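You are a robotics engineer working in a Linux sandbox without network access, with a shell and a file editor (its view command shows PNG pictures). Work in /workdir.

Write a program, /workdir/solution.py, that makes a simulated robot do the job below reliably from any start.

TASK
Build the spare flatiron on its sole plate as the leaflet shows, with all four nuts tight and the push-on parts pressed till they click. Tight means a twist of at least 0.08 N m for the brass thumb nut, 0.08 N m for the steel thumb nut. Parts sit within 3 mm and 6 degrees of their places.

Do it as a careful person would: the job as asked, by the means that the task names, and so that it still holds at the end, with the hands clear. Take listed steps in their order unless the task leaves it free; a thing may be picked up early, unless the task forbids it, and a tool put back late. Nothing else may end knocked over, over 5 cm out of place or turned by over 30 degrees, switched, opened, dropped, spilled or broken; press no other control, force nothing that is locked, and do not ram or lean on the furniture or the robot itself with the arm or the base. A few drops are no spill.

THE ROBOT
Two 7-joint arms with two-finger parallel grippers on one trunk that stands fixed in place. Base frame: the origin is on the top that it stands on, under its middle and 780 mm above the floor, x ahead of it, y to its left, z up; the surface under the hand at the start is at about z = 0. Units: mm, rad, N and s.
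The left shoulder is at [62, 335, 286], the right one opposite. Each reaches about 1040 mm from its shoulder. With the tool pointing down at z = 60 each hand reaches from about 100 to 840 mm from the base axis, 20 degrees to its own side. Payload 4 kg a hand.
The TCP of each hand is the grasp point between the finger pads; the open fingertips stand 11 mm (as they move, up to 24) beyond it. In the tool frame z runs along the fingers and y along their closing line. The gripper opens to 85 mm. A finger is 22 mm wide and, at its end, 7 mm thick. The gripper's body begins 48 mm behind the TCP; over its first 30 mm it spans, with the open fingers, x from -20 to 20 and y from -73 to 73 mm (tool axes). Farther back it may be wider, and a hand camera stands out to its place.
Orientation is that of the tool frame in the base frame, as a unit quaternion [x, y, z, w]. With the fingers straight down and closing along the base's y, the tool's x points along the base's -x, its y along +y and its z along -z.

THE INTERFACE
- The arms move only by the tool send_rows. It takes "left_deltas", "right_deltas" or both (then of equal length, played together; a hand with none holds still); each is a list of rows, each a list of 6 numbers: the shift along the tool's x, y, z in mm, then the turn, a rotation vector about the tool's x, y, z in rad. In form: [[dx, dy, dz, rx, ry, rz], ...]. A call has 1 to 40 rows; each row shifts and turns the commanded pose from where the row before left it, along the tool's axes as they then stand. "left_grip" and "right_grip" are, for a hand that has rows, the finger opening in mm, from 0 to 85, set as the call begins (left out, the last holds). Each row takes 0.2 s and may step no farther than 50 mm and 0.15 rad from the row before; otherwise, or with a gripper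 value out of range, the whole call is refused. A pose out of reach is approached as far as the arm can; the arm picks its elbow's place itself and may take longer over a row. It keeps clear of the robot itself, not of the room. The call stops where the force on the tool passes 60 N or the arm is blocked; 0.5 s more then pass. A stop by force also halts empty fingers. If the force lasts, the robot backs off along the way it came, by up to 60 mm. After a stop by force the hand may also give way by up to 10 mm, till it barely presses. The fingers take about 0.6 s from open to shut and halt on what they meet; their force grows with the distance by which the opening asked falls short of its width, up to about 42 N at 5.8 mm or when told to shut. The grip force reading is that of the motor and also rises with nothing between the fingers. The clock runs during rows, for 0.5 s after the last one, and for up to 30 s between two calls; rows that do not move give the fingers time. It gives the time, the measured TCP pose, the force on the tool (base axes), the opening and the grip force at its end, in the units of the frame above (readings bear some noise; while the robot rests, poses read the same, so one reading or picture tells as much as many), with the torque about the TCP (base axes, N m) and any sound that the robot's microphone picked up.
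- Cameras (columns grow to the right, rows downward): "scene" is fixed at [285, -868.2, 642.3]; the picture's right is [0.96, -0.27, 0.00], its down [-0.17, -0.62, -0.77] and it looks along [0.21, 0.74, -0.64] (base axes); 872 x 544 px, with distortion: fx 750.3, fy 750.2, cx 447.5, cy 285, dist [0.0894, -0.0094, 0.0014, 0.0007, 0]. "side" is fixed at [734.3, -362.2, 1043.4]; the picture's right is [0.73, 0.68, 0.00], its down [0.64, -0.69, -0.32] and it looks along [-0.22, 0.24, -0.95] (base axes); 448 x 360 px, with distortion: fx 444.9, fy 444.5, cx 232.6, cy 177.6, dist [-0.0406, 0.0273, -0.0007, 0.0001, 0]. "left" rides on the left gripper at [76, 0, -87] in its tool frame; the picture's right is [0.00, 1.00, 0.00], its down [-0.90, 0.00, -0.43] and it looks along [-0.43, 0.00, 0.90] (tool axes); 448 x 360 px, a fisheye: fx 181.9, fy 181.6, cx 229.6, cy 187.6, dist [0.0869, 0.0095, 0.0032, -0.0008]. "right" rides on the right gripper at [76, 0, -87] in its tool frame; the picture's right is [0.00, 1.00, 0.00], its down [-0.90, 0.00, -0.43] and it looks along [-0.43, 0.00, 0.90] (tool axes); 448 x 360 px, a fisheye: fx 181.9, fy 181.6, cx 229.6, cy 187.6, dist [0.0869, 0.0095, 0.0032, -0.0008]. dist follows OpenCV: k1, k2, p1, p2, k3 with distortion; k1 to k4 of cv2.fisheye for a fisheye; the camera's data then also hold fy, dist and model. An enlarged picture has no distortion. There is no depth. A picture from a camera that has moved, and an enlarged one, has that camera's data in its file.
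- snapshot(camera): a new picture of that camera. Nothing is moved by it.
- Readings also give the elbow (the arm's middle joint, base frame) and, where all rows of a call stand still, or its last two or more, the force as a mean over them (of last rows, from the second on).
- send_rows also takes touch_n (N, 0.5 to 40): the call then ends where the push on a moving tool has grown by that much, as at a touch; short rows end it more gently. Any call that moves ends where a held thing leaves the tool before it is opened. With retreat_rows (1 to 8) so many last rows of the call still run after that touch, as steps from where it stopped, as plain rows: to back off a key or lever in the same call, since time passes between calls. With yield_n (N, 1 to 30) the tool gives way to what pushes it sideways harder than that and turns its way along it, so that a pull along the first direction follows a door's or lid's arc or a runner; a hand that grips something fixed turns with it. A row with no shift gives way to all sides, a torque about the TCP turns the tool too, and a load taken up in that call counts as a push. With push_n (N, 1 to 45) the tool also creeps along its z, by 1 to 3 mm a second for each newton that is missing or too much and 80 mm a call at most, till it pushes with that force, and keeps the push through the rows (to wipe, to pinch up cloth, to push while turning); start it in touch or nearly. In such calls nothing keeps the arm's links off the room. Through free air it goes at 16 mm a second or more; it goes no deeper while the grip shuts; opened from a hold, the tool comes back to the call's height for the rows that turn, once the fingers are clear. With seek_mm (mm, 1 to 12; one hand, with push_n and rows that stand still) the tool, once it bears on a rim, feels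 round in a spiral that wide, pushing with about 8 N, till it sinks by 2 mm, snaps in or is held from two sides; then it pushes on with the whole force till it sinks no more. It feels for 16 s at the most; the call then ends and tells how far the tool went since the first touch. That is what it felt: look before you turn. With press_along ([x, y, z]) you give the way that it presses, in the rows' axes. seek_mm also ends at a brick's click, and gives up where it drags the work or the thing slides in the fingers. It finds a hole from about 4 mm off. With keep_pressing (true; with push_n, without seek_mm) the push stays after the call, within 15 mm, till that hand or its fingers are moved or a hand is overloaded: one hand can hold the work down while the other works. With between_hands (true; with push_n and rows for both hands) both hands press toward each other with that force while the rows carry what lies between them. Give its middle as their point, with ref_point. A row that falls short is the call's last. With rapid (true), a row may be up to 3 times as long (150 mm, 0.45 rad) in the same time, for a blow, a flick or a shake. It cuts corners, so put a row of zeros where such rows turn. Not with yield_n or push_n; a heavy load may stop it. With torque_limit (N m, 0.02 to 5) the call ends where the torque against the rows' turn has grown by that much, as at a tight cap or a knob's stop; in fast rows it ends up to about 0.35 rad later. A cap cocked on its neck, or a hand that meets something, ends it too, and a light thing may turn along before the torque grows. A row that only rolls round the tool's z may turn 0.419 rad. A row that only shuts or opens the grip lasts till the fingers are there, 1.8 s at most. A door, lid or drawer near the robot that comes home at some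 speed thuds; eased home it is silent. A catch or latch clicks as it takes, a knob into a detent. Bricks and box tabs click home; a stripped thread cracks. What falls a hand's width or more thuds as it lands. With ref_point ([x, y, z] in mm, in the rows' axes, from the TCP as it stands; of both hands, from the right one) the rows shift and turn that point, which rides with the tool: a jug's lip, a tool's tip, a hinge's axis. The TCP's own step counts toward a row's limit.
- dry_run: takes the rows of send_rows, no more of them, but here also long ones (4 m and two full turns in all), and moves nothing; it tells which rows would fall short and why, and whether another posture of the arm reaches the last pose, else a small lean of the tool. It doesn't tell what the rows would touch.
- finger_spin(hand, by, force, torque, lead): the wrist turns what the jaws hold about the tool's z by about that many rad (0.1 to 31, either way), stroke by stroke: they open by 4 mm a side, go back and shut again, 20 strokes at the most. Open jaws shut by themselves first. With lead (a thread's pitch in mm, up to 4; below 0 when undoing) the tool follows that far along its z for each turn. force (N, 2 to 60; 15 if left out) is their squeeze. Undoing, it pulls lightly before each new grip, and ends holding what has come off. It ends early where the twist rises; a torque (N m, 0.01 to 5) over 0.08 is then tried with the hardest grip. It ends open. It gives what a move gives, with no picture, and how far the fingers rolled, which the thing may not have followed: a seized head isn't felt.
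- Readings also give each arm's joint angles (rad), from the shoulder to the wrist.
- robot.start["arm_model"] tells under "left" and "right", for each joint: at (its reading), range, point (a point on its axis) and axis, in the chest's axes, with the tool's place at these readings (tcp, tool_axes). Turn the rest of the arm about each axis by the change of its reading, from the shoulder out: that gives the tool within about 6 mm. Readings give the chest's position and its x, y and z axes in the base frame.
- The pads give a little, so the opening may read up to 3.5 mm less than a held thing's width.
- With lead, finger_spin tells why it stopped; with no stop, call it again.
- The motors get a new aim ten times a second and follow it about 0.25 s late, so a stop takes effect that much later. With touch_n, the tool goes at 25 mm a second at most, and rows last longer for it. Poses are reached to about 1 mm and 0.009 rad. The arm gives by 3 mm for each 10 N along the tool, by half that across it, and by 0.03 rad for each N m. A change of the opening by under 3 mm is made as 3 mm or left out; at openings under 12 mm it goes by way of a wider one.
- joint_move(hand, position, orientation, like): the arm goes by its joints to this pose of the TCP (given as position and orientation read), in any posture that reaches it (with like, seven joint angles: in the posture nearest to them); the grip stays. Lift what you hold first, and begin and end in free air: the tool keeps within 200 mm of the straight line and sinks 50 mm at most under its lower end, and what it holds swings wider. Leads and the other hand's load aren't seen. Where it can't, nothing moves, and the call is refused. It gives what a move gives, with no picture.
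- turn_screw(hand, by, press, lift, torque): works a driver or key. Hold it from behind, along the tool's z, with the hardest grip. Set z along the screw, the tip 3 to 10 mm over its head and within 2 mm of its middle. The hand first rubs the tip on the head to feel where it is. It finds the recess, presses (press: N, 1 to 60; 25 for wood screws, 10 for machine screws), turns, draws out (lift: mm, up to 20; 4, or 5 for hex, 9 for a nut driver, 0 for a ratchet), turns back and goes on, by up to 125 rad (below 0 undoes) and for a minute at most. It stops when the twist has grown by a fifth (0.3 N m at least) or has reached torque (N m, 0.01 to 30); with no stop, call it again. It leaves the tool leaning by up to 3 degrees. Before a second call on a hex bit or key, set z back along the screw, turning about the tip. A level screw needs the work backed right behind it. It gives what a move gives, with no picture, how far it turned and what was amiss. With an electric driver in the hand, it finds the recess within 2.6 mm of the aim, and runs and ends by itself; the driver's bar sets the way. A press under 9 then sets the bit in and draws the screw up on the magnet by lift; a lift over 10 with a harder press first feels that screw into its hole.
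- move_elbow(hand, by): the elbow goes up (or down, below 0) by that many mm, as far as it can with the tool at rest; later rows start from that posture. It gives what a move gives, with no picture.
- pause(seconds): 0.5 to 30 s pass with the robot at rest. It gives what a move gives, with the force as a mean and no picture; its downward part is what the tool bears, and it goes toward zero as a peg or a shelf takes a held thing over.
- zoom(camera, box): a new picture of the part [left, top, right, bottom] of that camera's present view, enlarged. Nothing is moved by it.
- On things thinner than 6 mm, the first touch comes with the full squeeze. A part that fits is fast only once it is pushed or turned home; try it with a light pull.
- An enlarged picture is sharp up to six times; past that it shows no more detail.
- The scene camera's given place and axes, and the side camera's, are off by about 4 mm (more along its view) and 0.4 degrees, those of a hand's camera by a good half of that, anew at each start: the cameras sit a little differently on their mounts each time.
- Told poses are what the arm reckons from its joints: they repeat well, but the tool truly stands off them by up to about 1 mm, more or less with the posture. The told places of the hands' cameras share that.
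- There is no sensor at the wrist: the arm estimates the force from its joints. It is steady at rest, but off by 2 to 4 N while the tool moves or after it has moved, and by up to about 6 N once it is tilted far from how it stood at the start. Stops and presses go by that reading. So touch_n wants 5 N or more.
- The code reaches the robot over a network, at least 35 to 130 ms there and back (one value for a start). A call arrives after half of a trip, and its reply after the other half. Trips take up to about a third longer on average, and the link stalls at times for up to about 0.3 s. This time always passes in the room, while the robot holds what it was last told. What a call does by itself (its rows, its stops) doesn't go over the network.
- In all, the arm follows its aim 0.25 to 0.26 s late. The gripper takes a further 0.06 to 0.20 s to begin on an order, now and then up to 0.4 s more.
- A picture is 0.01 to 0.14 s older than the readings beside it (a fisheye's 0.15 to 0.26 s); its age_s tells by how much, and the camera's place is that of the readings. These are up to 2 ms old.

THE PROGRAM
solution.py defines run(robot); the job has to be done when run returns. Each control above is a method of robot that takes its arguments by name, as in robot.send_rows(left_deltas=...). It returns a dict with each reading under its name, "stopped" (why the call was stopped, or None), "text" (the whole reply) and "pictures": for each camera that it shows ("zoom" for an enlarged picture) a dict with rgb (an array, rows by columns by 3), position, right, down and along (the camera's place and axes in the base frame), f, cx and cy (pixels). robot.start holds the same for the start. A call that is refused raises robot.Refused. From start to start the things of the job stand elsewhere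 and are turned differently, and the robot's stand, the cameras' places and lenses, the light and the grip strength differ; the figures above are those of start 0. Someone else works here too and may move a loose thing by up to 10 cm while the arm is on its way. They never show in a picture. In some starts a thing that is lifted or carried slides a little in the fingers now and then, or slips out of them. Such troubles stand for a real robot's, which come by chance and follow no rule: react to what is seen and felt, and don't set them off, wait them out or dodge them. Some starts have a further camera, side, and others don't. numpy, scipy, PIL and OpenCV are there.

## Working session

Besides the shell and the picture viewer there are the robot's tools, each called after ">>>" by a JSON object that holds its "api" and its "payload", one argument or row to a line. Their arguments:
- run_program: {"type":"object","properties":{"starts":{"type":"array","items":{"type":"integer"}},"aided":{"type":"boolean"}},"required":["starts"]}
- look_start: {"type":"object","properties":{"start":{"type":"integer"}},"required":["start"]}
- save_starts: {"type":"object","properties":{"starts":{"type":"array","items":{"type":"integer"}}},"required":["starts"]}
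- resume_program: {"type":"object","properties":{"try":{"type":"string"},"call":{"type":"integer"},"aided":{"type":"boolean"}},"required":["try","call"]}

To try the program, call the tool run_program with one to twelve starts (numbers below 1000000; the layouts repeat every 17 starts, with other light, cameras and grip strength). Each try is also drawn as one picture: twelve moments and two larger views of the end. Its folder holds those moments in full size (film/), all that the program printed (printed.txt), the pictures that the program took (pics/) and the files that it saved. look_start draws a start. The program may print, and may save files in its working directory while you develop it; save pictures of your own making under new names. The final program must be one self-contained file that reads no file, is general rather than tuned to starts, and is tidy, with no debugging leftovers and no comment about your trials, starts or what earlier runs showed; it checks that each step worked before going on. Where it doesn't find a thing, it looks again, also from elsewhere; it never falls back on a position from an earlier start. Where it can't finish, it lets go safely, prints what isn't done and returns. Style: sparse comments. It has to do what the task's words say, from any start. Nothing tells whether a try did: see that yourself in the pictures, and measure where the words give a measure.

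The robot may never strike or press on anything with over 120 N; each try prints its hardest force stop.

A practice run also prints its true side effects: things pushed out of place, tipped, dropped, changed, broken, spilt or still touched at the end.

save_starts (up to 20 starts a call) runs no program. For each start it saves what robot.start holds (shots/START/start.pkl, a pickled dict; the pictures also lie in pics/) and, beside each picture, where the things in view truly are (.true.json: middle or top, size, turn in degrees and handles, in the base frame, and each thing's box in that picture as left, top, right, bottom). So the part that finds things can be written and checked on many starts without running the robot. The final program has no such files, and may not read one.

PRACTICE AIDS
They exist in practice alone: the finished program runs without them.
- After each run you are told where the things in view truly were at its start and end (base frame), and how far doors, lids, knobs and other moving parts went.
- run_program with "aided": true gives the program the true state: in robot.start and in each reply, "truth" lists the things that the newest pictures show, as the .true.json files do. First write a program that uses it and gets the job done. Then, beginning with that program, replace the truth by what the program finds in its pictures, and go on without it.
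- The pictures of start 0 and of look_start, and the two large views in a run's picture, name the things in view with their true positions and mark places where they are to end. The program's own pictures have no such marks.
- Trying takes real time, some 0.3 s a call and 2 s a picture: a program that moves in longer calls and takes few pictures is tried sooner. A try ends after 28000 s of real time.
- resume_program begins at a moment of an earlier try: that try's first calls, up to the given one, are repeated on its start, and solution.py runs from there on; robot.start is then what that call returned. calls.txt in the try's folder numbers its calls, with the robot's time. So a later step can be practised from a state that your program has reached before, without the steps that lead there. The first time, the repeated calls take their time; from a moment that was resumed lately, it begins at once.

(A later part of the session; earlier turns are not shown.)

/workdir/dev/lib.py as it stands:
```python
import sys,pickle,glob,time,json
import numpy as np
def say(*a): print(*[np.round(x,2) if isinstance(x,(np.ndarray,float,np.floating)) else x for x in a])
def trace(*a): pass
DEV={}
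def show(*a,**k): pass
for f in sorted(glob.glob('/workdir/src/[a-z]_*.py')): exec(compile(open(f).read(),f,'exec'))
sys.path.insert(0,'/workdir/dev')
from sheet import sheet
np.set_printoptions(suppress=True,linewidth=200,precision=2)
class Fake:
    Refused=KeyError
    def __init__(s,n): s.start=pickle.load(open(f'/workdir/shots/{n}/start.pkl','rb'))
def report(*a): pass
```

View /workdir/pics/s.png

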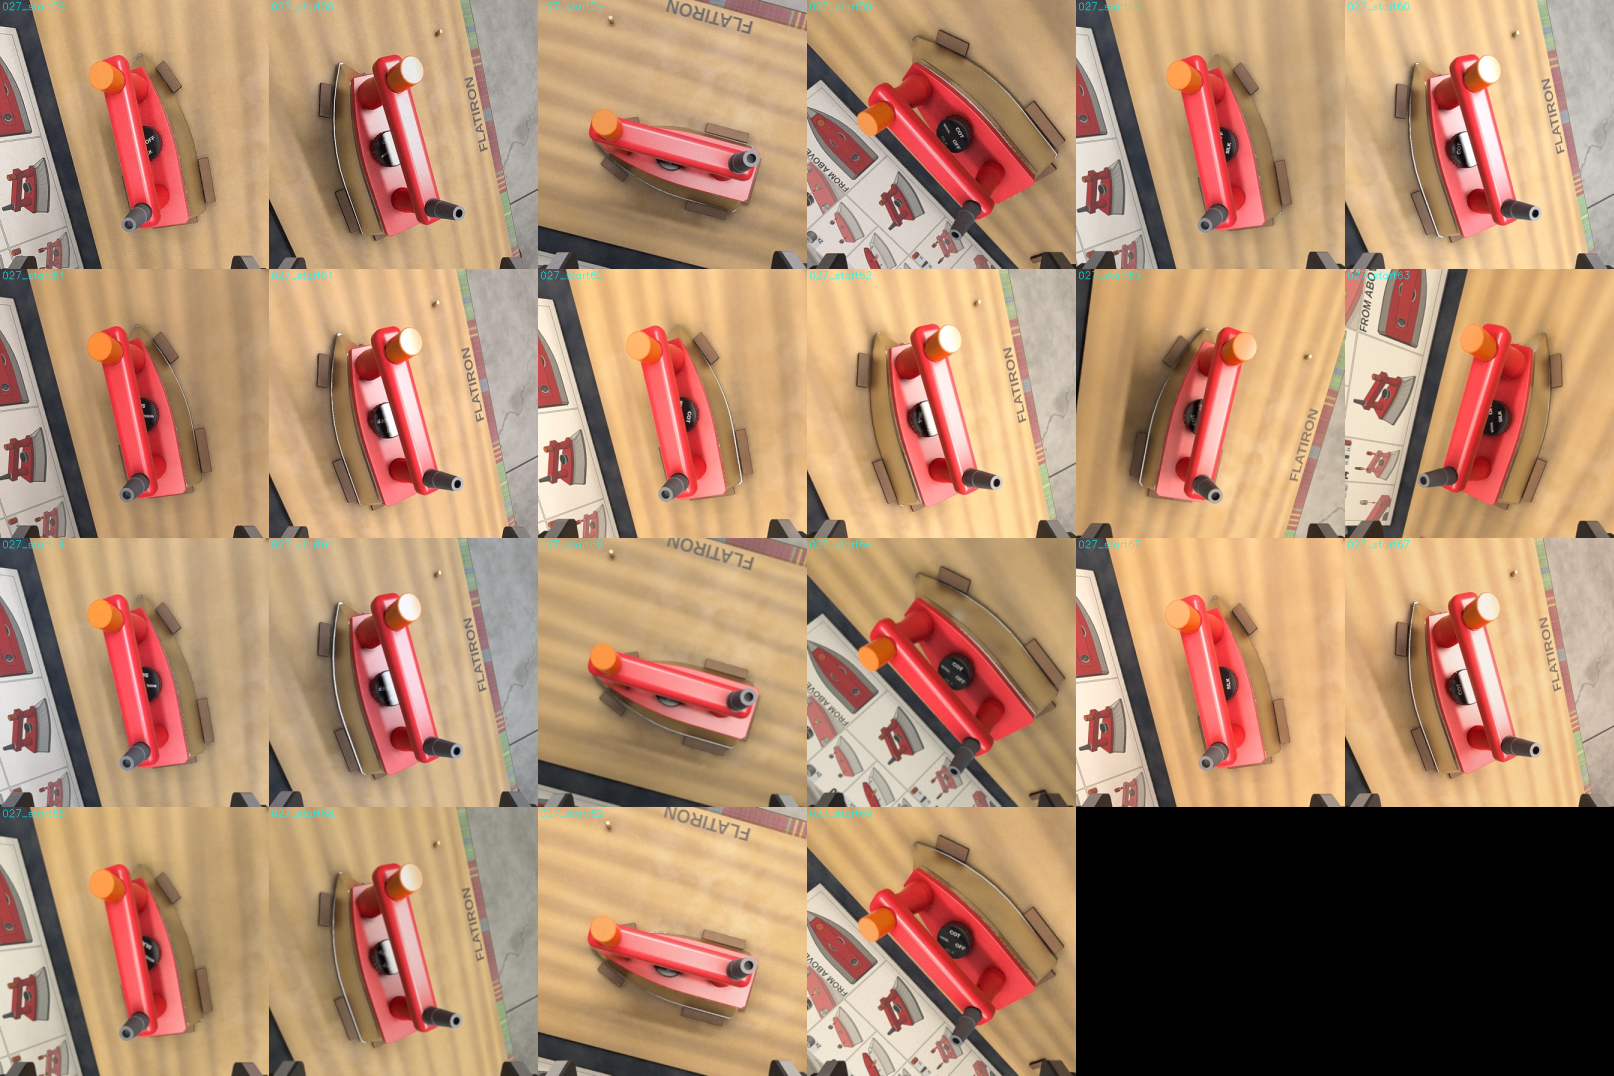

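```bash
cd /workdir; export OMP_NUM_THREADS=1 OPENBLAS_NUM_THREADS=1; sed -n '/===== knob/,/===== handle/p' runs/027_start68/log.txt | cut -c1-190; grep -h -A1 "w 37.1" runs/02[3-7]_*/log.txt | grep grip | cut -c1-100; python3 dev/v.py 027_start68 4 0.85 "[77,78,80,85,87]"
```

```text
[1065 1919s] ===== knob real 4096 cpu 276
[1074 1928s] close 2  knob:74/t0 | leads cap:52 cpu 282
[1074 1928s]    views #77 close
[1074 1928s]   end knob 0.85 0.1
[1074 1928s]   end knob 0.97 0.09
[1083 1944s] measure knob [ 0.48 -0.84 -0.4 ] [-0.  0. -0.] [np.float64(0.84)] 0.0
[1083 1944s]    views #78 pick knob
[1083 1944s] plan True right w 36 tool [-0. -0. -1.] tips 2.0 merit 5.74 lean 0.0 goal [-0.17 -0.99 -0.    0.    0.   -1.  ]
[1088 1949s] grip 35.5 44.9 [ 0.7 -0.9 -1.3] [-0.12 -0.08 -0.27]
[1088 1949s] sight [array([ 0., 51., -0.]), array([ -0., -51.,  -0.])] [1. 1.] 38.96 18
[1096 1961s] pins [0.68 0.   0.7 ] [-0.  0.  0.] 0.85 2
[1096 1961s]    views #79 pins knob
[1099 1963s]   held [-1.19 -0.   -0.34] [0.01 0.77 0.  ] 0.44 35.3
[1099 1963s]   held [ 0.48  0.   -4.91] [-0.01 -2.83 -0.  ] 0.8 35.3
[1099 1963s]    views #80 held knob
[1099 1963s] TROUBLE knob the part slid in the fingers
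[1105 1976s]   held [ 0.12  0.   -0.14] [-0.02  0.09  0.  ] 0.76 35.3
[1105 1976s]   held [ 0.43  0.03 -1.06] [0.01 3.88 0.  ] 0.65 35.3
[1105 1976s]    views #81 held knob
[1108 1979s] put down [0.26 0.31 5.2 ] [ 0.1 -1.6 -0.2]
[1119 1991s] realign deck [0.76, 0.68] 2.17 0.0
[1119 1991s]    views #82 realign
[1128 2002s] review 2  knob:77/t177 | leads cpu 288
[1128 2002s]    views #83 review
[1137 2015s] close 2  knob:76/t180 | leads cap:54 sleeve:55 cpu 295
[1137 2015s]    views #84 close
[1137 2015s]   end knob -0.85 0.09
[1137 2015s]   end knob -0.94 0.08
[1146 2031s] measure knob [ 0.58 -0.27  0.68] [-0.  0. -0.] [np.float64(0.83)] 0.0
[1146 2031s]    views #85 pick knob
[1146 2031s] plan True right w 36 tool [-0. -0. -1.] tips 2.0 merit 5.74 lean 0.0 goal [-0.17 -0.99 -0.    0.    0.   -1.  ]
[1151 2036s] grip 35.5 45.2 [-0.7 -0.2 -0.3] [0.27 0.1  0.31]
[1151 2036s] sight [array([ 0., 51., -0.]), array([ -0., -51.,  -0.])] [1. 1.] 39.05 18
[1158 2046s] pins [ 0.24  0.16 -0.42] [-0. -0. -0.] 0.83 2
[1158 2046s]    views #86 pins knob
[1161 2048s]   held [0.06 0.06 0.02] [ 0.01  0.78 -0.  ] 0.26 35.3
[1161 2048s]   held [ 0.02 -0.01 -4.76] [-0.03 -0.25  0.01] 0.78 35.3
[1161 2048s]    views #87 held knob
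[1161 2048s] TROUBLE knob the part slid in the fingers
[1167 2060s]   held [ 0.05  0.01 -0.21] [ 0.02 -0.15  0.01] 0.75 35.3
[1167 2060s]   held [ 0.53  0.02 -0.79] [0.02 0.43 0.01] 0.77 35.3
[1167 2060s]    views #88 held knob
[1170 2063s] put down [ 0.79 -0.09  4.66] [0.1 0.1 1. ]
[1181 2076s] realign deck [0.55, 0.56] 3.04 0.0
[1181 2076s]    views #89 realign
[1190 2088s] review 2  knob:77/t178 | leads cpu 301
[1190 2088s]    views #90 review
[1324 2304s] survey [502.79 -49.28   7.38] 44.91 0.62 0.3 [1.03 1.   1.03]
[1324 2304s] review 30  handle:71/t91 knob:72/t0 lamp_cap:70/t90 cord_sleeve:68/t95 | leads bulb:55 cpu 342
[1324 2304s]    views #91 review
[1333 2344s] close 2  knob:83/t0 | leads cpu 346
[1333 2344s]    views #92 close
[1333 2344s]   end knob 0.95 0.05
[1333 2344s]   end knob 0.88 0.04
[1347 2366s] measure knob [ 1.22 -0.33  0.67] [ 0. -0. -0.] [np.float64(0.81)] 0.0
[1347 2366s]    views #93 pick knob
[1347 2366s] plan True right w 36 tool [ 0.  0. -1.] tips 1.0 merit 5.97 lean 0.0 goal [ 0.42  0.91  0.    0.    0.   -1.  ]
[1352 2372s] grip 36.0 44.8 [-0.5  0.3  0.3] [0.35 0.03 0.06]
[1352 2372s] sight [array([ 0., 51., -0.]), array([ -0., -51.,   0.])] [1. 1.] 39.19 18
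[1359 2381s] pins [2.44 0.36 0.42] [ 0.  0. -0.] 0.77 2
[1359 2381s]    views #94 pins knob
[1362 2383s]   held [ 0.03 -0.06 -0.1 ] [ 0.08 -0.58  0.  ] 0.78 35.5
[1362 2383s]   held [ 0.08 -0.06 -0.17] [ 0.08 -0.57  0.01] 0.78 35.5
[1362 2383s]    views #95 held knob
[1364 2386s] touch [0.56 0.15 1.29] [-0.4  1.7  0.5]
[1365 2387s]   press 8 [0.7 0.3 2.5] [-0.51 -0.37 -2.64] [-0.5 -0.1 -0.1] 35.5 tips [-0.46 -0.08 -0.1 ]
[1366 2389s]   press 16 [ 0.3  0.1 10.8] [-0.9  -0.9  -7.09] [ 0.1 -0.1 -0.4] 35.5 tips [ 0.22 -0.03 -0.4 ]
[1367 2391s]    reply send_rows {'right_deltas': '7 rows'} |  | heard: snap
[1367 2391s]   press 24 [-0.7 -1.1 21.2] [ -2.44  -1.89 -14.36] [-0.3  0.2 -1.7] 35.5 tips [-0.11  0.32 -1.7 ]
[1376 2398s] inspect [0.11 0.47 0.57] [ 2.46 -0.6  -0.21] 0.75
[1376 2398s]    views #96 inspect knob
[1376 2398s] ===== handle real 4702 cpu 349
[1312 2353s] grip 31.6 40.2 [-1.7  0.4 -0.6] [-0.04 -0.03  0.03]
[1203 2070s] grip 30.4 43.6 [-0.9 -1.1  4.8] [ 0.58  0.73 -1.21]
8
```

View /workdir/pics/s.png

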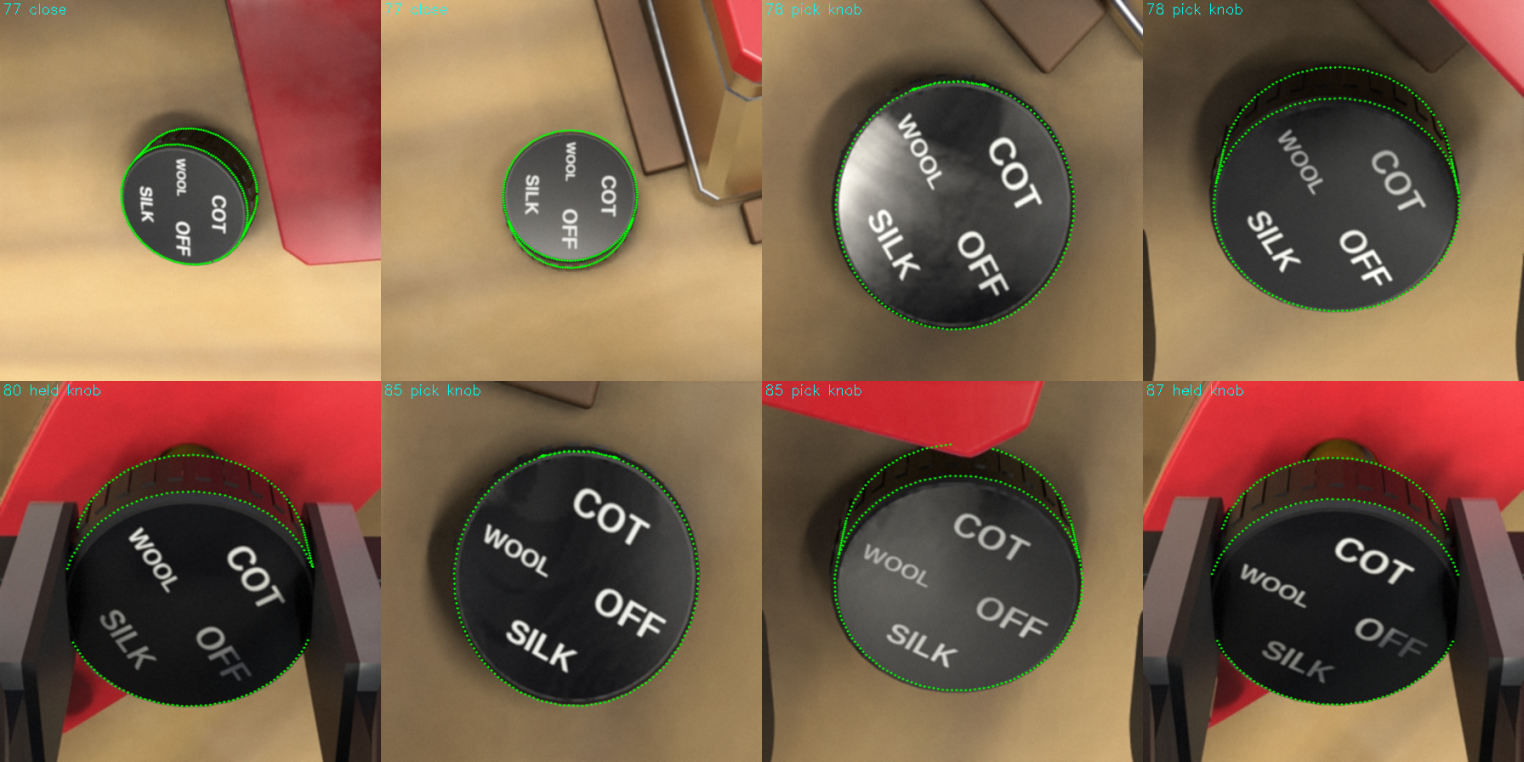

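```bash
cd /workdir; cat src/b_parts.py
```

```text
# The iron's frame: origin on top of the sole at its thick post, x toward the tip.
SOLE_LINE = mirrored([(-95.3, 39.6), (-91.6, 43.3), (-30, 43.5), (-15, 43.0), (0, 41.7), (15, 39.25), (30, 35.6),
                      (45, 31.0), (60, 25.35), (75, 18.35), (90, 9.9), (103.4, 1.5)])
PLATE_LINE = mirrored([(-66, 24), (-62, 28), (-30, 28), (-15, 27.7), (0, 26.45), (15, 24.1), (30, 20.75),
                       (45, 16.4), (67, 8.1)])
DECK_LINE = mirrored([(-91.7, 24.8), (-87.6, 28.9), (-30, 28.95), (-15, 28.75), (0, 27.8), (15, 26.05), (30, 23.5),
                      (45, 20.2), (60, 16.1), (75.8, 10.85)])
SKIRT_LINE = mirrored([(-95, 39), (-91, 43), (-30, 43), (-15, 42.6), (0, 41.3), (15, 38.8), (35, 33.8), (55, 27),
                       (78, 16.5), (102, 1.5)])
PLATE_HOLES = [(56, 0, 3.2), (-56, 0, 3.2), (18, 0, 3.2), (0, 0, 4.2), (-30, 19, 3.7), (-30, -19, 3.7)]
STUDS = [(56, 0, 2.3, 59.6), (-56, 0, 2.3, 59.6), (-30, 19, 2.45, 21.5), (-30, -19, 2.45, 21.5), (0, 0, 2.95, 25),
         (18, 0, 2.0, 26), (-78.5, 13, 1.9, 10), (-78.5, -13, 1.9, 10)]
BOARD_HALF, SOLE_PLACE = np.array([370, 160]), shift(0, 35, 7)
SOLE_THICKNESS, BOARD_THICKNESS, THREAD = 7, 9, 0.8


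def with_pin(shape, x, y, r, z0, z1, colour):
    return shape.lathe([(r, z0), (r, z1 - 0.55 * r), (0.62 * r, z1)], colour, shift(x, y, 0), n=16)


def with_holes(shape, z, holes, underneath=()):
    for x, y, r in holes:
        shape.mark(circle(r, 24), z, x, y)
    for x, y, r in underneath:
        shape.mark(circle(r, 24), 0, x, y, -1)
    return shape


def drum(r, h, colour, top=0.0, bottom=0.0, bevel=0.35):
    shape = Shape(0.7).lathe([(r - bevel, 0), (r, bevel), (r, h - bevel), (r - bevel, h)], colour, lines=(1, 2))
    if top:
        shape.mark(circle(top, 24), h)
    if bottom:
        shape.mark(circle(bottom, 24), 0, side=-1)
    return shape


def make_nut(r, h, colour):
    shape = Shape(0.7).lathe([(r - 0.6, 0), (r + 0.1, 0.7), (r + 0.1, h - 0.7), (r - 0.6, h)], colour, lines=(0, 3))
    return shape.mark(circle(2.82, 24), h).mark(circle(3.85, 24), 0, side=-1)


def make_sole():
    shape = Shape(1.2).prism(SOLE_LINE, -SOLE_THICKNESS, 0, 'metal')
    for x, y, r, h in STUDS:
        with_pin(shape, x, y, r, 0, h, 'metal')
    return shape


def make_fittings():
    """The jig, the rests and the pegs, in the board's frame."""
    blocks = [(6, 29.4, 5, -102.3, 35, 0)]
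    blocks += [(27, 6.1, 5, -57.15, 35 + side * 50.4, 0) for side in (1, -1)]
    blocks += [(18, 6.3, 5, 69.45, 35 + side * 28.56, -side * rad(24)) for side in (1, -1)]
    blocks += [(5, 15, 7, x + d, y, 0) for x, y in ((-257.5, 110), (-257.5, 25), (253, 0)) for d in (39.5, -39.5)]
    shape = Shape(2)
    for hx, hy, height, x, y, yaw in blocks:
        shape.prism(oblong(hx, hy, 0.5, 1), 0, height, 'brown', pose(turn(Z, yaw), (x, y, 0)))
    for x, r, height in ((-319, 1.7, 6), (115.5, 2.5, 9)):
        shape.lathe([(r, 0), (r, height)], 'wood', shift(x, -110, 0), n=8)
    return shape


def make_cover():
    top = DECK_LINE * [0.996, 0.985]
    shape = Shape(1.2).loft([ring(SKIRT_LINE, 0), ring(SKIRT_LINE, 3), ring(top, 34)])
    return with_holes(shape.prism(top, 34, 40, 'metal'), 40, [(56, 0, 3.8), (-56, 0, 3.8), (0, 0, 7.8)])


def make_thermostat():
    shape = Shape(0.7).prism(oblong(19, 9, 2) + [8, 0], 0, 8, 'blue').lathe([(6, 8), (6, 11)], 'brass')
    for side in (1, -1):
        shape.prism(oblong(8.2, 1.75, 0.05, 1) + [17.8, side * 5.77], 8, 8.5, 'brass')
    return with_holes(with_pin(shape, 0, 0, 2.2, 11, 18, 'brass'), 8, [(18, 0, 2.65)], [(0, 0, 3.6), (18, 0, 2.65)])


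def make_block():
    shape = with_pin(Shape(0.7).prism(oblong(7.9, 21, 1.8), 0, 12.4, 'brown'), 0, 0, 1.9, 12.4, 19, 'brass')
    holes = [(0, 13, 2.63), (0, -13, 2.63)]
    return with_holes(shape, 12.4, holes, holes)


def make_bulb():
    dome = [(6.03 * np.cos(a), 11.8 + 5.5 * np.sin(a)) for a in np.linspace(0, 1.4, 5)]
    shape = Shape(0.7).lathe([(5.3, 0), (6, 0.7), (6, 7.6)])
    shape.edges[:, 13] *= 0.25  # The base mirrors what it lies on, so its outline counts less.
    return shape.lathe([(6.03, 7.6)] + dome, 'white').mark(circle(3.15, 24), 0, side=-1)


def make_sleeve():
    shape = Shape(0.7).lathe([(7.25, 0), (8.03, 0.8), (8.03, 13.2)], 'grey').lathe([(7.65, 13.2), (6, 37.1)], 'grey')
    shape.edges = shape.edges[np.abs(shape.edges[:, 2] - 13.2) > 0.01]
    return shape.mark(circle(4.55, 24), 0, side=-1).mark(circle(3.4, 24), 37.1)


def make_handle():
    a = np.linspace(0, np.pi / 2, 4)
    section = [*zip(1 - np.sin(a), 50.3 - 6.3 * np.cos(a)), *zip(1 - np.cos(a), 57.6 + 6.3 * np.sin(a))]
    shape = Shape(1.2).loft([ring(oblong(73.7 - 6.3 * i, 12.1 - 6.3 * i, 6.5 - 6.3 * i), z) for i, z in section], 'red')
    for x in (56, -56):
        shape.lathe([(13.2, 0), (13.2, 13), (10.9, 29), (9.9, 34)], 'red', shift(x, 0, 0))
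        shape.lathe([(9.9, 24), (10.9, 29), (11.7, 46), (9.7, 50)], 'red', shift(x, 0, 0))
        shape.mark(circle(9, 24), 0, x, side=-1)
    shape.lathe([(9, 61), (9, 64.8)], 'black', shift(-58, 0, 0)).lathe([(10.45, 61), (10.45, 65)], 'red', shift(54, 0, 0))
    shape.lathe([(6.1, 63.5), (6.1, 68)], 'brass', shift(54, 0, 0))
    return with_pin(with_pin(shape, -58, 0, 2.85, 63, 75.8, 'black'), 54, 0, 1.95, 66, 74, 'brass')


class Hold:
    """A way to pinch a part: the closing line (None: any across its axis) and the patch that the pads meet."""

    def __init__(self, line, width, low, high):
        self.line, self.width = line, width
        spans = [np.linspace(a, b, max(1, int(round(b - a)) + 1)) for a, b in zip(low, high)]
        self.patch = np.stack(np.meshgrid(*spans), -1).reshape(-1, 3)
        self.middle = self.patch.mean(0)


def round_holds(r, z0, z1, length, end=0.0):
    """Round the middle, and from end to end; end is the radius of the smaller end, if one is."""
    end = end or 0.6 * r
    return [Hold(None, 2 * r, (0, 0, z0), (0, 0, z1)), Hold(Z, length, (-end, -end, length / 2), (end, end, length / 2))]


class Kind:
    """fit: 'loose', 'push' or 'screw'. turns: how many ways round it goes on (0: any).

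    socket: the radius of the rim that tells the underside, where both ends have the same outline.
    droop: how far it may hang over on its pins till the next part weighs it down.
    """

    def __init__(self, name, shape, holds, fit='loose', turns=0, socket=0.0, droop=0.0):
        self.name, self.shape, self.holds = name, shape, holds
        self.fit, self.turns, self.socket, self.droop = fit, turns, socket, droop
        low, high = shape.bounds
        self.middle, self.size = (low + high) / 2, high - low
        self.radius = np.linalg.norm(shape.corners - self.middle, axis=1).max()
        self.large = bool(self.radius > 40)
        points = np.vstack([shape.corners, shape.skin[:, :3]])
        self.balls = np.c_[points, np.zeros(len(points))][well_spread(points, 120 if self.large else 40)]


SOLE = Kind('sole plate', make_sole(), [], turns=1)
BOARD = Kind('board', Shape(4).prism(oblong(*BOARD_HALF, 0.1, 1), -BOARD_THICKNESS, 0, 'wood'), [], turns=2)
JIG = Kind('fittings', make_fittings(), [], turns=1)
ELEMENT = Kind('heating element', with_holes(Shape(1.2).prism(PLATE_LINE, 0, 4, 'beige'), 4, PLATE_HOLES),
               [Hold(Y, 56, (-33, 0, 0), (-13, 0, 4))], turns=1)
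PLATE = Kind('pressure plate', with_holes(Shape(1.2).prism(PLATE_LINE, 0, 7, 'black'), 7, PLATE_HOLES),
             [Hold(Y, 56, (-33, 0, 0), (-13, 0, 7))], turns=1)
BRASS = Kind('brass nut', make_nut(8, 10, 'brass'), round_holds(8, 0.5, 9.5, 10), 'screw', socket=3.85)
STEEL = Kind('steel nut', make_nut(8.5, 12, 'metal'), round_holds(8.5, 0.5, 11.5, 12), 'screw', socket=3.85)
SPACER = Kind('spacer', drum(7.1, 8, 'white', 3.55, 3.55), round_holds(7, 0.5, 7.5, 8))
THERMOSTAT = Kind('thermostat', make_thermostat(),
                  [Hold(Y, 18, (-3, 0, 0), (17, 0, 8)), Hold(X, 38, (8, -7, 0), (8, 7, 8))], turns=1, droop=0.1)
SPINDLE = Kind('spindle', with_pin(drum(6, 23, 'yellow'), 0, 0, 2.8, 23, 30, 'metal'),
               round_holds(6, 0.5, 22.5, 30, 2), 'push')
BLOCK = Kind('terminal block', make_block(),
             [Hold(Y, 42, (-6, 0, 0), (6, 0, 12)), Hold(X, 16, (0, -10, 0), (0, 10, 12))], turns=2)
FUSE = Kind('fuse', drum(6, 13.6, 'green', bottom=3.1).lathe([(4.4, 12), (4.4, 14)]),
            round_holds(6, 0.5, 13.5, 14), 'push', socket=3.1)
COVER = Kind('cover', make_cover(), [Hold(Y, 58, (-33, 0, 34), (-13, 0, 40))], turns=1)
DECK = Kind('deck', with_holes(Shape(1.2).prism(DECK_LINE, 0, 9, 'red'), 9, [(56, 0, 3.45), (-56, 0, 3.45), (0, 0, 7.1)]),
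            [Hold(Y, 58, (-33, 0, 0), (-13, 0, 9))], turns=1)
KNOB = Kind('knob', drum(17.9, 12, 'black'), round_holds(18, 0.5, 11.5, 12), 'push', socket=4.0)
HANDLE = Kind('handle', make_handle(),
              [Hold(Y, 24, (-10, 0, 49), (10, 0, 59)), Hold(Z, 20, (-10, -7, 54), (10, 7, 54)),
               Hold(X, 26.4, (56, 0, 0), (56, 0, 14)), Hold(X, 26.4, (-56, 0, 0), (-56, 0, 14))], 'push', turns=1)
BULB = Kind('bulb', make_bulb(), round_holds(6, 0.5, 11.6, 17.2, 2), 'push')
SLEEVE = Kind('cord sleeve', make_sleeve(), round_holds(8, 0.5, 13.2, 37.1, 4), 'push')
CAP = Kind('lamp cap', drum(9.77, 24.1, 'orange', bottom=7.85, bevel=0.7), round_holds(9.7, 0.5, 23.5, 24), 'push', socket=7.85)


class Step:
    """A part, the earlier step whose part takes it (None: the sole), and its seat and pin tops in that one's frame."""

    def __init__(self, kind, host, seat, pins):
        self.kind, self.host, self.seat, self.pins = kind, host, shift(*seat), np.array(pins, float)
        self.rise = self.pins[:, 2].max() - seat[2]


LONG_STUDS = [(56, 0, 59.6), (-56, 0, 59.6)]
LEAFLET = {
    'element': Step(ELEMENT, None, (0, 0, 0), LONG_STUDS),
    'plate': Step(PLATE, None, (0, 0, 4), LONG_STUDS),
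    'left brass nut': Step(BRASS, None, (-30, 19, 11), [(-30, 19, 21.5)]),
    'right brass nut': Step(BRASS, None, (-30, -19, 11), [(-30, -19, 21.5)]),
    'spacer': Step(SPACER, None, (0, 0, 11), [(0, 0, 25)]),
    'thermostat': Step(THERMOSTAT, None, (0, 0, 19), [(0, 0, 25), (18, 0, 26)]),
    'spindle': Step(SPINDLE, 'thermostat', (0, 0, 11), [(0, 0, 18)]),
    'block': Step(BLOCK, None, (-78.5, 0, 0), [(-78.5, 13, 10), (-78.5, -13, 10)]),
    'fuse': Step(FUSE, 'block', (0, 0, 12.4), [(0, 0, 19)]),
    'cover': Step(COVER, None, (0, 0, 0), LONG_STUDS),
    'deck': Step(DECK, None, (0, 0, 40), LONG_STUDS),
    'front steel nut': Step(STEEL, None, (56, 0, 49), [(56, 0, 59.6)]),
    'rear steel nut': Step(STEEL, None, (-56, 0, 49), [(-56, 0, 59.6)]),
    'knob': Step(KNOB, 'spindle', (0, 0, 23), [(0, 0, 30)]),
    'handle': Step(HANDLE, 'deck', (0, 0, 9), [(56, 0, 21), (-56, 0, 21)]),
    'bulb': Step(BULB, 'handle', (54, 0, 67.5), [(54, 0, 74)]),
    'sleeve': Step(SLEEVE, 'handle', (-58, 0, 64.8), [(-58, 0, 75.8)]),
    'cap': Step(CAP, 'bulb', (0, 0, -2.5), [(0, 0, 17.3)]),
}


class Body:
    """A thing in the room. score and evidence tell how well pictures bore it out, sure that it needs no closer look."""

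    def __init__(self, kind, T):
        self.kind, self.shape, self.pose = kind, kind.shape, T
        self.score, self.evidence, self.sure, self.handled = 0.0, 0.0, False, False

    @property
    def middle(self):
        return carry(self.pose, self.kind.middle)

    @property
    def tilt(self):
        return angle(self.pose[:3, 2], Z)
```

```bash
cd /workdir; export OMP_NUM_THREADS=1 OPENBLAS_NUM_THREADS=1; python3 dev/v.py 027_start68 4 0.85 "[79,80,81,95,86,87,88]"; sed -n 1083,1110p runs/027_start68/trace.txt | cut -c1-330 | grep -v -e zoom -e dry_run; grep -n "class Grasp" -A32 src/e_plan.py
```

```text
9
1085 1945.6 real 4127 cpu 283 send_rows {'right_deltas': '2 rows', 'right_grip': 46.0} -> None [409.7, -142.2, 62.4] [-0.3, -1.8, -1.5] 46.3 [0.463, 0.579, -0.037, 2.002, 0.035, 0.562, 1.047] [268.0, -231.9, 638.1] {}
1086 1946.3 real 4128 cpu 283 send_rows {'right_deltas': '1 rows'} -> None [409.2, -141.5, 57.4] [-0.5, -1.8, -0.9] 46.3 [0.466, 0.592, -0.037, 2.005, 0.037, 0.548, 1.045] [271.9, -230.1, 635.0] {}
1087 1947.9 real 4129 cpu 283 send_rows {'right_deltas': '5 rows', 'touch_n': 8} -> None [409.3, -141.7, 31.7] [0.4, -2.4, -1.1] 46.3 [0.466, 0.649, -0.035, 2.019, 0.042, 0.475, 1.04] [290.2, -221.1, 621.0] {}
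1088 1949.0 real 4132 cpu 283 send_rows {'right_deltas': '1 rows', 'right_grip': 0.0} -> None [409.2, -141.9, 32.8] [0.7, -0.9, -1.3] 35.5 [0.466, 0.648, -0.035, 2.019, 0.044, 0.476, 1.04] [288.9, -221.2, 622.0] {}
1090 1952.8 real 4139 cpu 283 send_rows {'right_deltas': '15 rows'} -> None [380.3, -81.2, 115.3] [0.0, -2.2, 0.3] 35.5 [0.934, 0.494, 0.379, 1.939, -0.255, 0.75, -0.297] [185.0, -171.0, 654.9] {}
1091 1956.7 real 4145 cpu 283 send_rows {'right_deltas': '17 rows'} -> None [427.0, -15.6, 112.7] [-1.2, -1.2, -0.6] 35.5 [1.23, 0.754, 0.866, 1.681, -0.654, 1.025, -1.881] [165.1, -58.1, 589.1] {}
1093 1958.6 real 4148 cpu 283 move_elbow {'hand': 'right', 'by': 38.81077844474487} -> None [427.4, -16.0, 112.3] [0.6, -0.6, -1.1] 35.5 [0.937, 0.639, 0.361, 1.67, -0.276, 0.885, -2.204] [214.0, -130.1, 621.9] {}
1095 1960.8 real 4151 cpu 283 send_rows {'right_deltas': '8 rows'} -> None [528.6, -33.8, 112.9] [-0.9, -2.0, -0.9] 35.5 [0.761, 0.773, 0.361, 1.388, -0.29, 1.035, -2.086] [278.0, -129.8, 585.1] {}
1098 1962.9 real 4155 cpu 284 send_rows {'right_deltas': '6 rows'} -> None [478.9, -25.1, 109.4] [0.2, -0.7, -0.8] 35.3 [0.845, 0.709, 0.363, 1.539, -0.288, 0.949, -2.133] [246.8, -127.9, 604.1] {}
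1100 1964.6 real 4158 cpu 284 send_rows {'right_deltas': '5 rows'} -> None [479.0, -25.1, 109.4] [0.2, -0.7, -0.8] 35.3 [0.845, 0.709, 0.363, 1.539, -0.288, 0.949, -2.133] [246.8, -127.9, 604.1] {}
1101 1967.6 real 4162 cpu 284 send_rows {'right_deltas': '6 rows', 'touch_n': 20} -> None [478.6, -24.5, 170.2] [0.6, -1.0, -2.1] 35.3 [0.86, 0.63, 0.389, 1.464, -0.253, 1.1, -2.162] [227.1, -145.0, 625.0] {}
1103 1971.2 real 4168 cpu 284 send_rows {'right_deltas': '14 rows'} -> None [475.5, -111.9, 133.8] [0.2, 1.3, -1.3] 35.3 [0.389, 0.562, -0.108, 1.7, 0.038, 0.869, -0.394] [269.1, -250.1, 642.1] {}
1104 1975.5 real 4176 cpu 284 send_rows {'right_deltas': '19 rows'} -> None [409.2, -142.9, 47.7] [0.2, -0.8, -0.9] 35.3 [0.152, 0.654, -0.426, 2.026, 0.428, 0.522, 0.7] [311.9, -297.9, 621.2] {}
1106 1976.4 real 4178 cpu 284 send_rows {'right_deltas': '1 rows'} -> None [409.4, -142.6, 41.2] [1.0, -1.2, -1.0] 35.3 [0.161, 0.668, -0.414, 2.03, 0.436, 0.504, 0.693] [315.9, -295.0, 617.9] {}
1107 1977.9 real 4182 cpu 284 send_rows {'right_deltas': '6 rows', 'touch_n': 6} -> stopped in row 5 (right hand): the force on the tool changed by as much as was asked; the commanded pose now lies on the row's line, as far along as the tool got [409.2, -143.2, 33.0] [-0.8, -2.0, 2.8] 35.3 [0.171, 0.684, -0.398, 2.035, 0.449, 0.
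1108 1979.1 real 4187 cpu 284 send_rows {'right_deltas': '4 rows', 'touch_n': 9} -> stopped in row 3 (right hand): the force on the tool changed by as much as was asked; the commanded pose now lies on the row's line, as far along as the tool got [409.5, -142.9, 32.9] [0.1, -1.6, -0.2] 35.3 [0.176, 0.684, -0.394, 2.035, 0.452, 0.
1109 1980.3 real 4189 cpu 284 send_rows {'right_deltas': '2 rows', 'right_grip': 46.0} -> None [409.4, -143.0, 32.8] [0.1, -1.9, -0.8] 46.1 [0.176, 0.684, -0.394, 2.035, 0.452, 0.478, 0.681] [320.9, -288.9, 613.9] {}
1110 1981.4 real 4190 cpu 284 send_rows {'right_deltas': '3 rows'} -> None [409.4, -144.4, 63.2] [0.7, -0.2, -4.0] 46.1 [0.133, 0.62, -0.449, 2.021, 0.41, 0.56, 0.717] [301.0, -304.0, 629.9] {}
47:class Grasp:
48-    def __init__(self, body, hold, T, merit):
49-        self.body, self.hold, self.merit = body, hold, merit
50-        self.inner = inv(body.pose) @ T
51-        self.opening = min(hold.width + SLACK, 85)
52-        self.arm = self.goal = None
53-
54-    @property
55-    def spin(self):
56-        """The turn about a round part's axis that makes like grasps on it the same."""
57-        if self.body.kind.turns:
58-            return np.eye(4)
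59-        way = self.inner[:3, 2]
60-        return pose(turn(Z, -heading(way if np.hypot(*way[:2]) > 0.02 else self.inner[:3, 1])))
61-
62-    @property
63-    def pose(self):
64-        return self.body.pose @ self.inner
65-
66-    @property
67-    def tips(self):
68-        """The corners of the fingertips, in the part's frame."""
69-        width = self.hold.width
70-        return carry(self.inner, [(x, y * width / 2, tip(width)) for x in (PAD_HALF, -PAD_HALF) for y in (1, -1)])
71-
72-
73-class World:
74-    """The board, all that is known to stand on or round it, and the ways between."""
75-
76-    def __init__(self, arms, T):
77-        self.arms, self.board, self.bodies, self.shunned = arms, Body(BOARD, T), [], []
78-        hx, hy = BOARD_HALF + [5, 10]
79-        behind = Shape(500).loft([ring(oblong(260, 150, 1, 1) + [0, hy + 175], -9),
```

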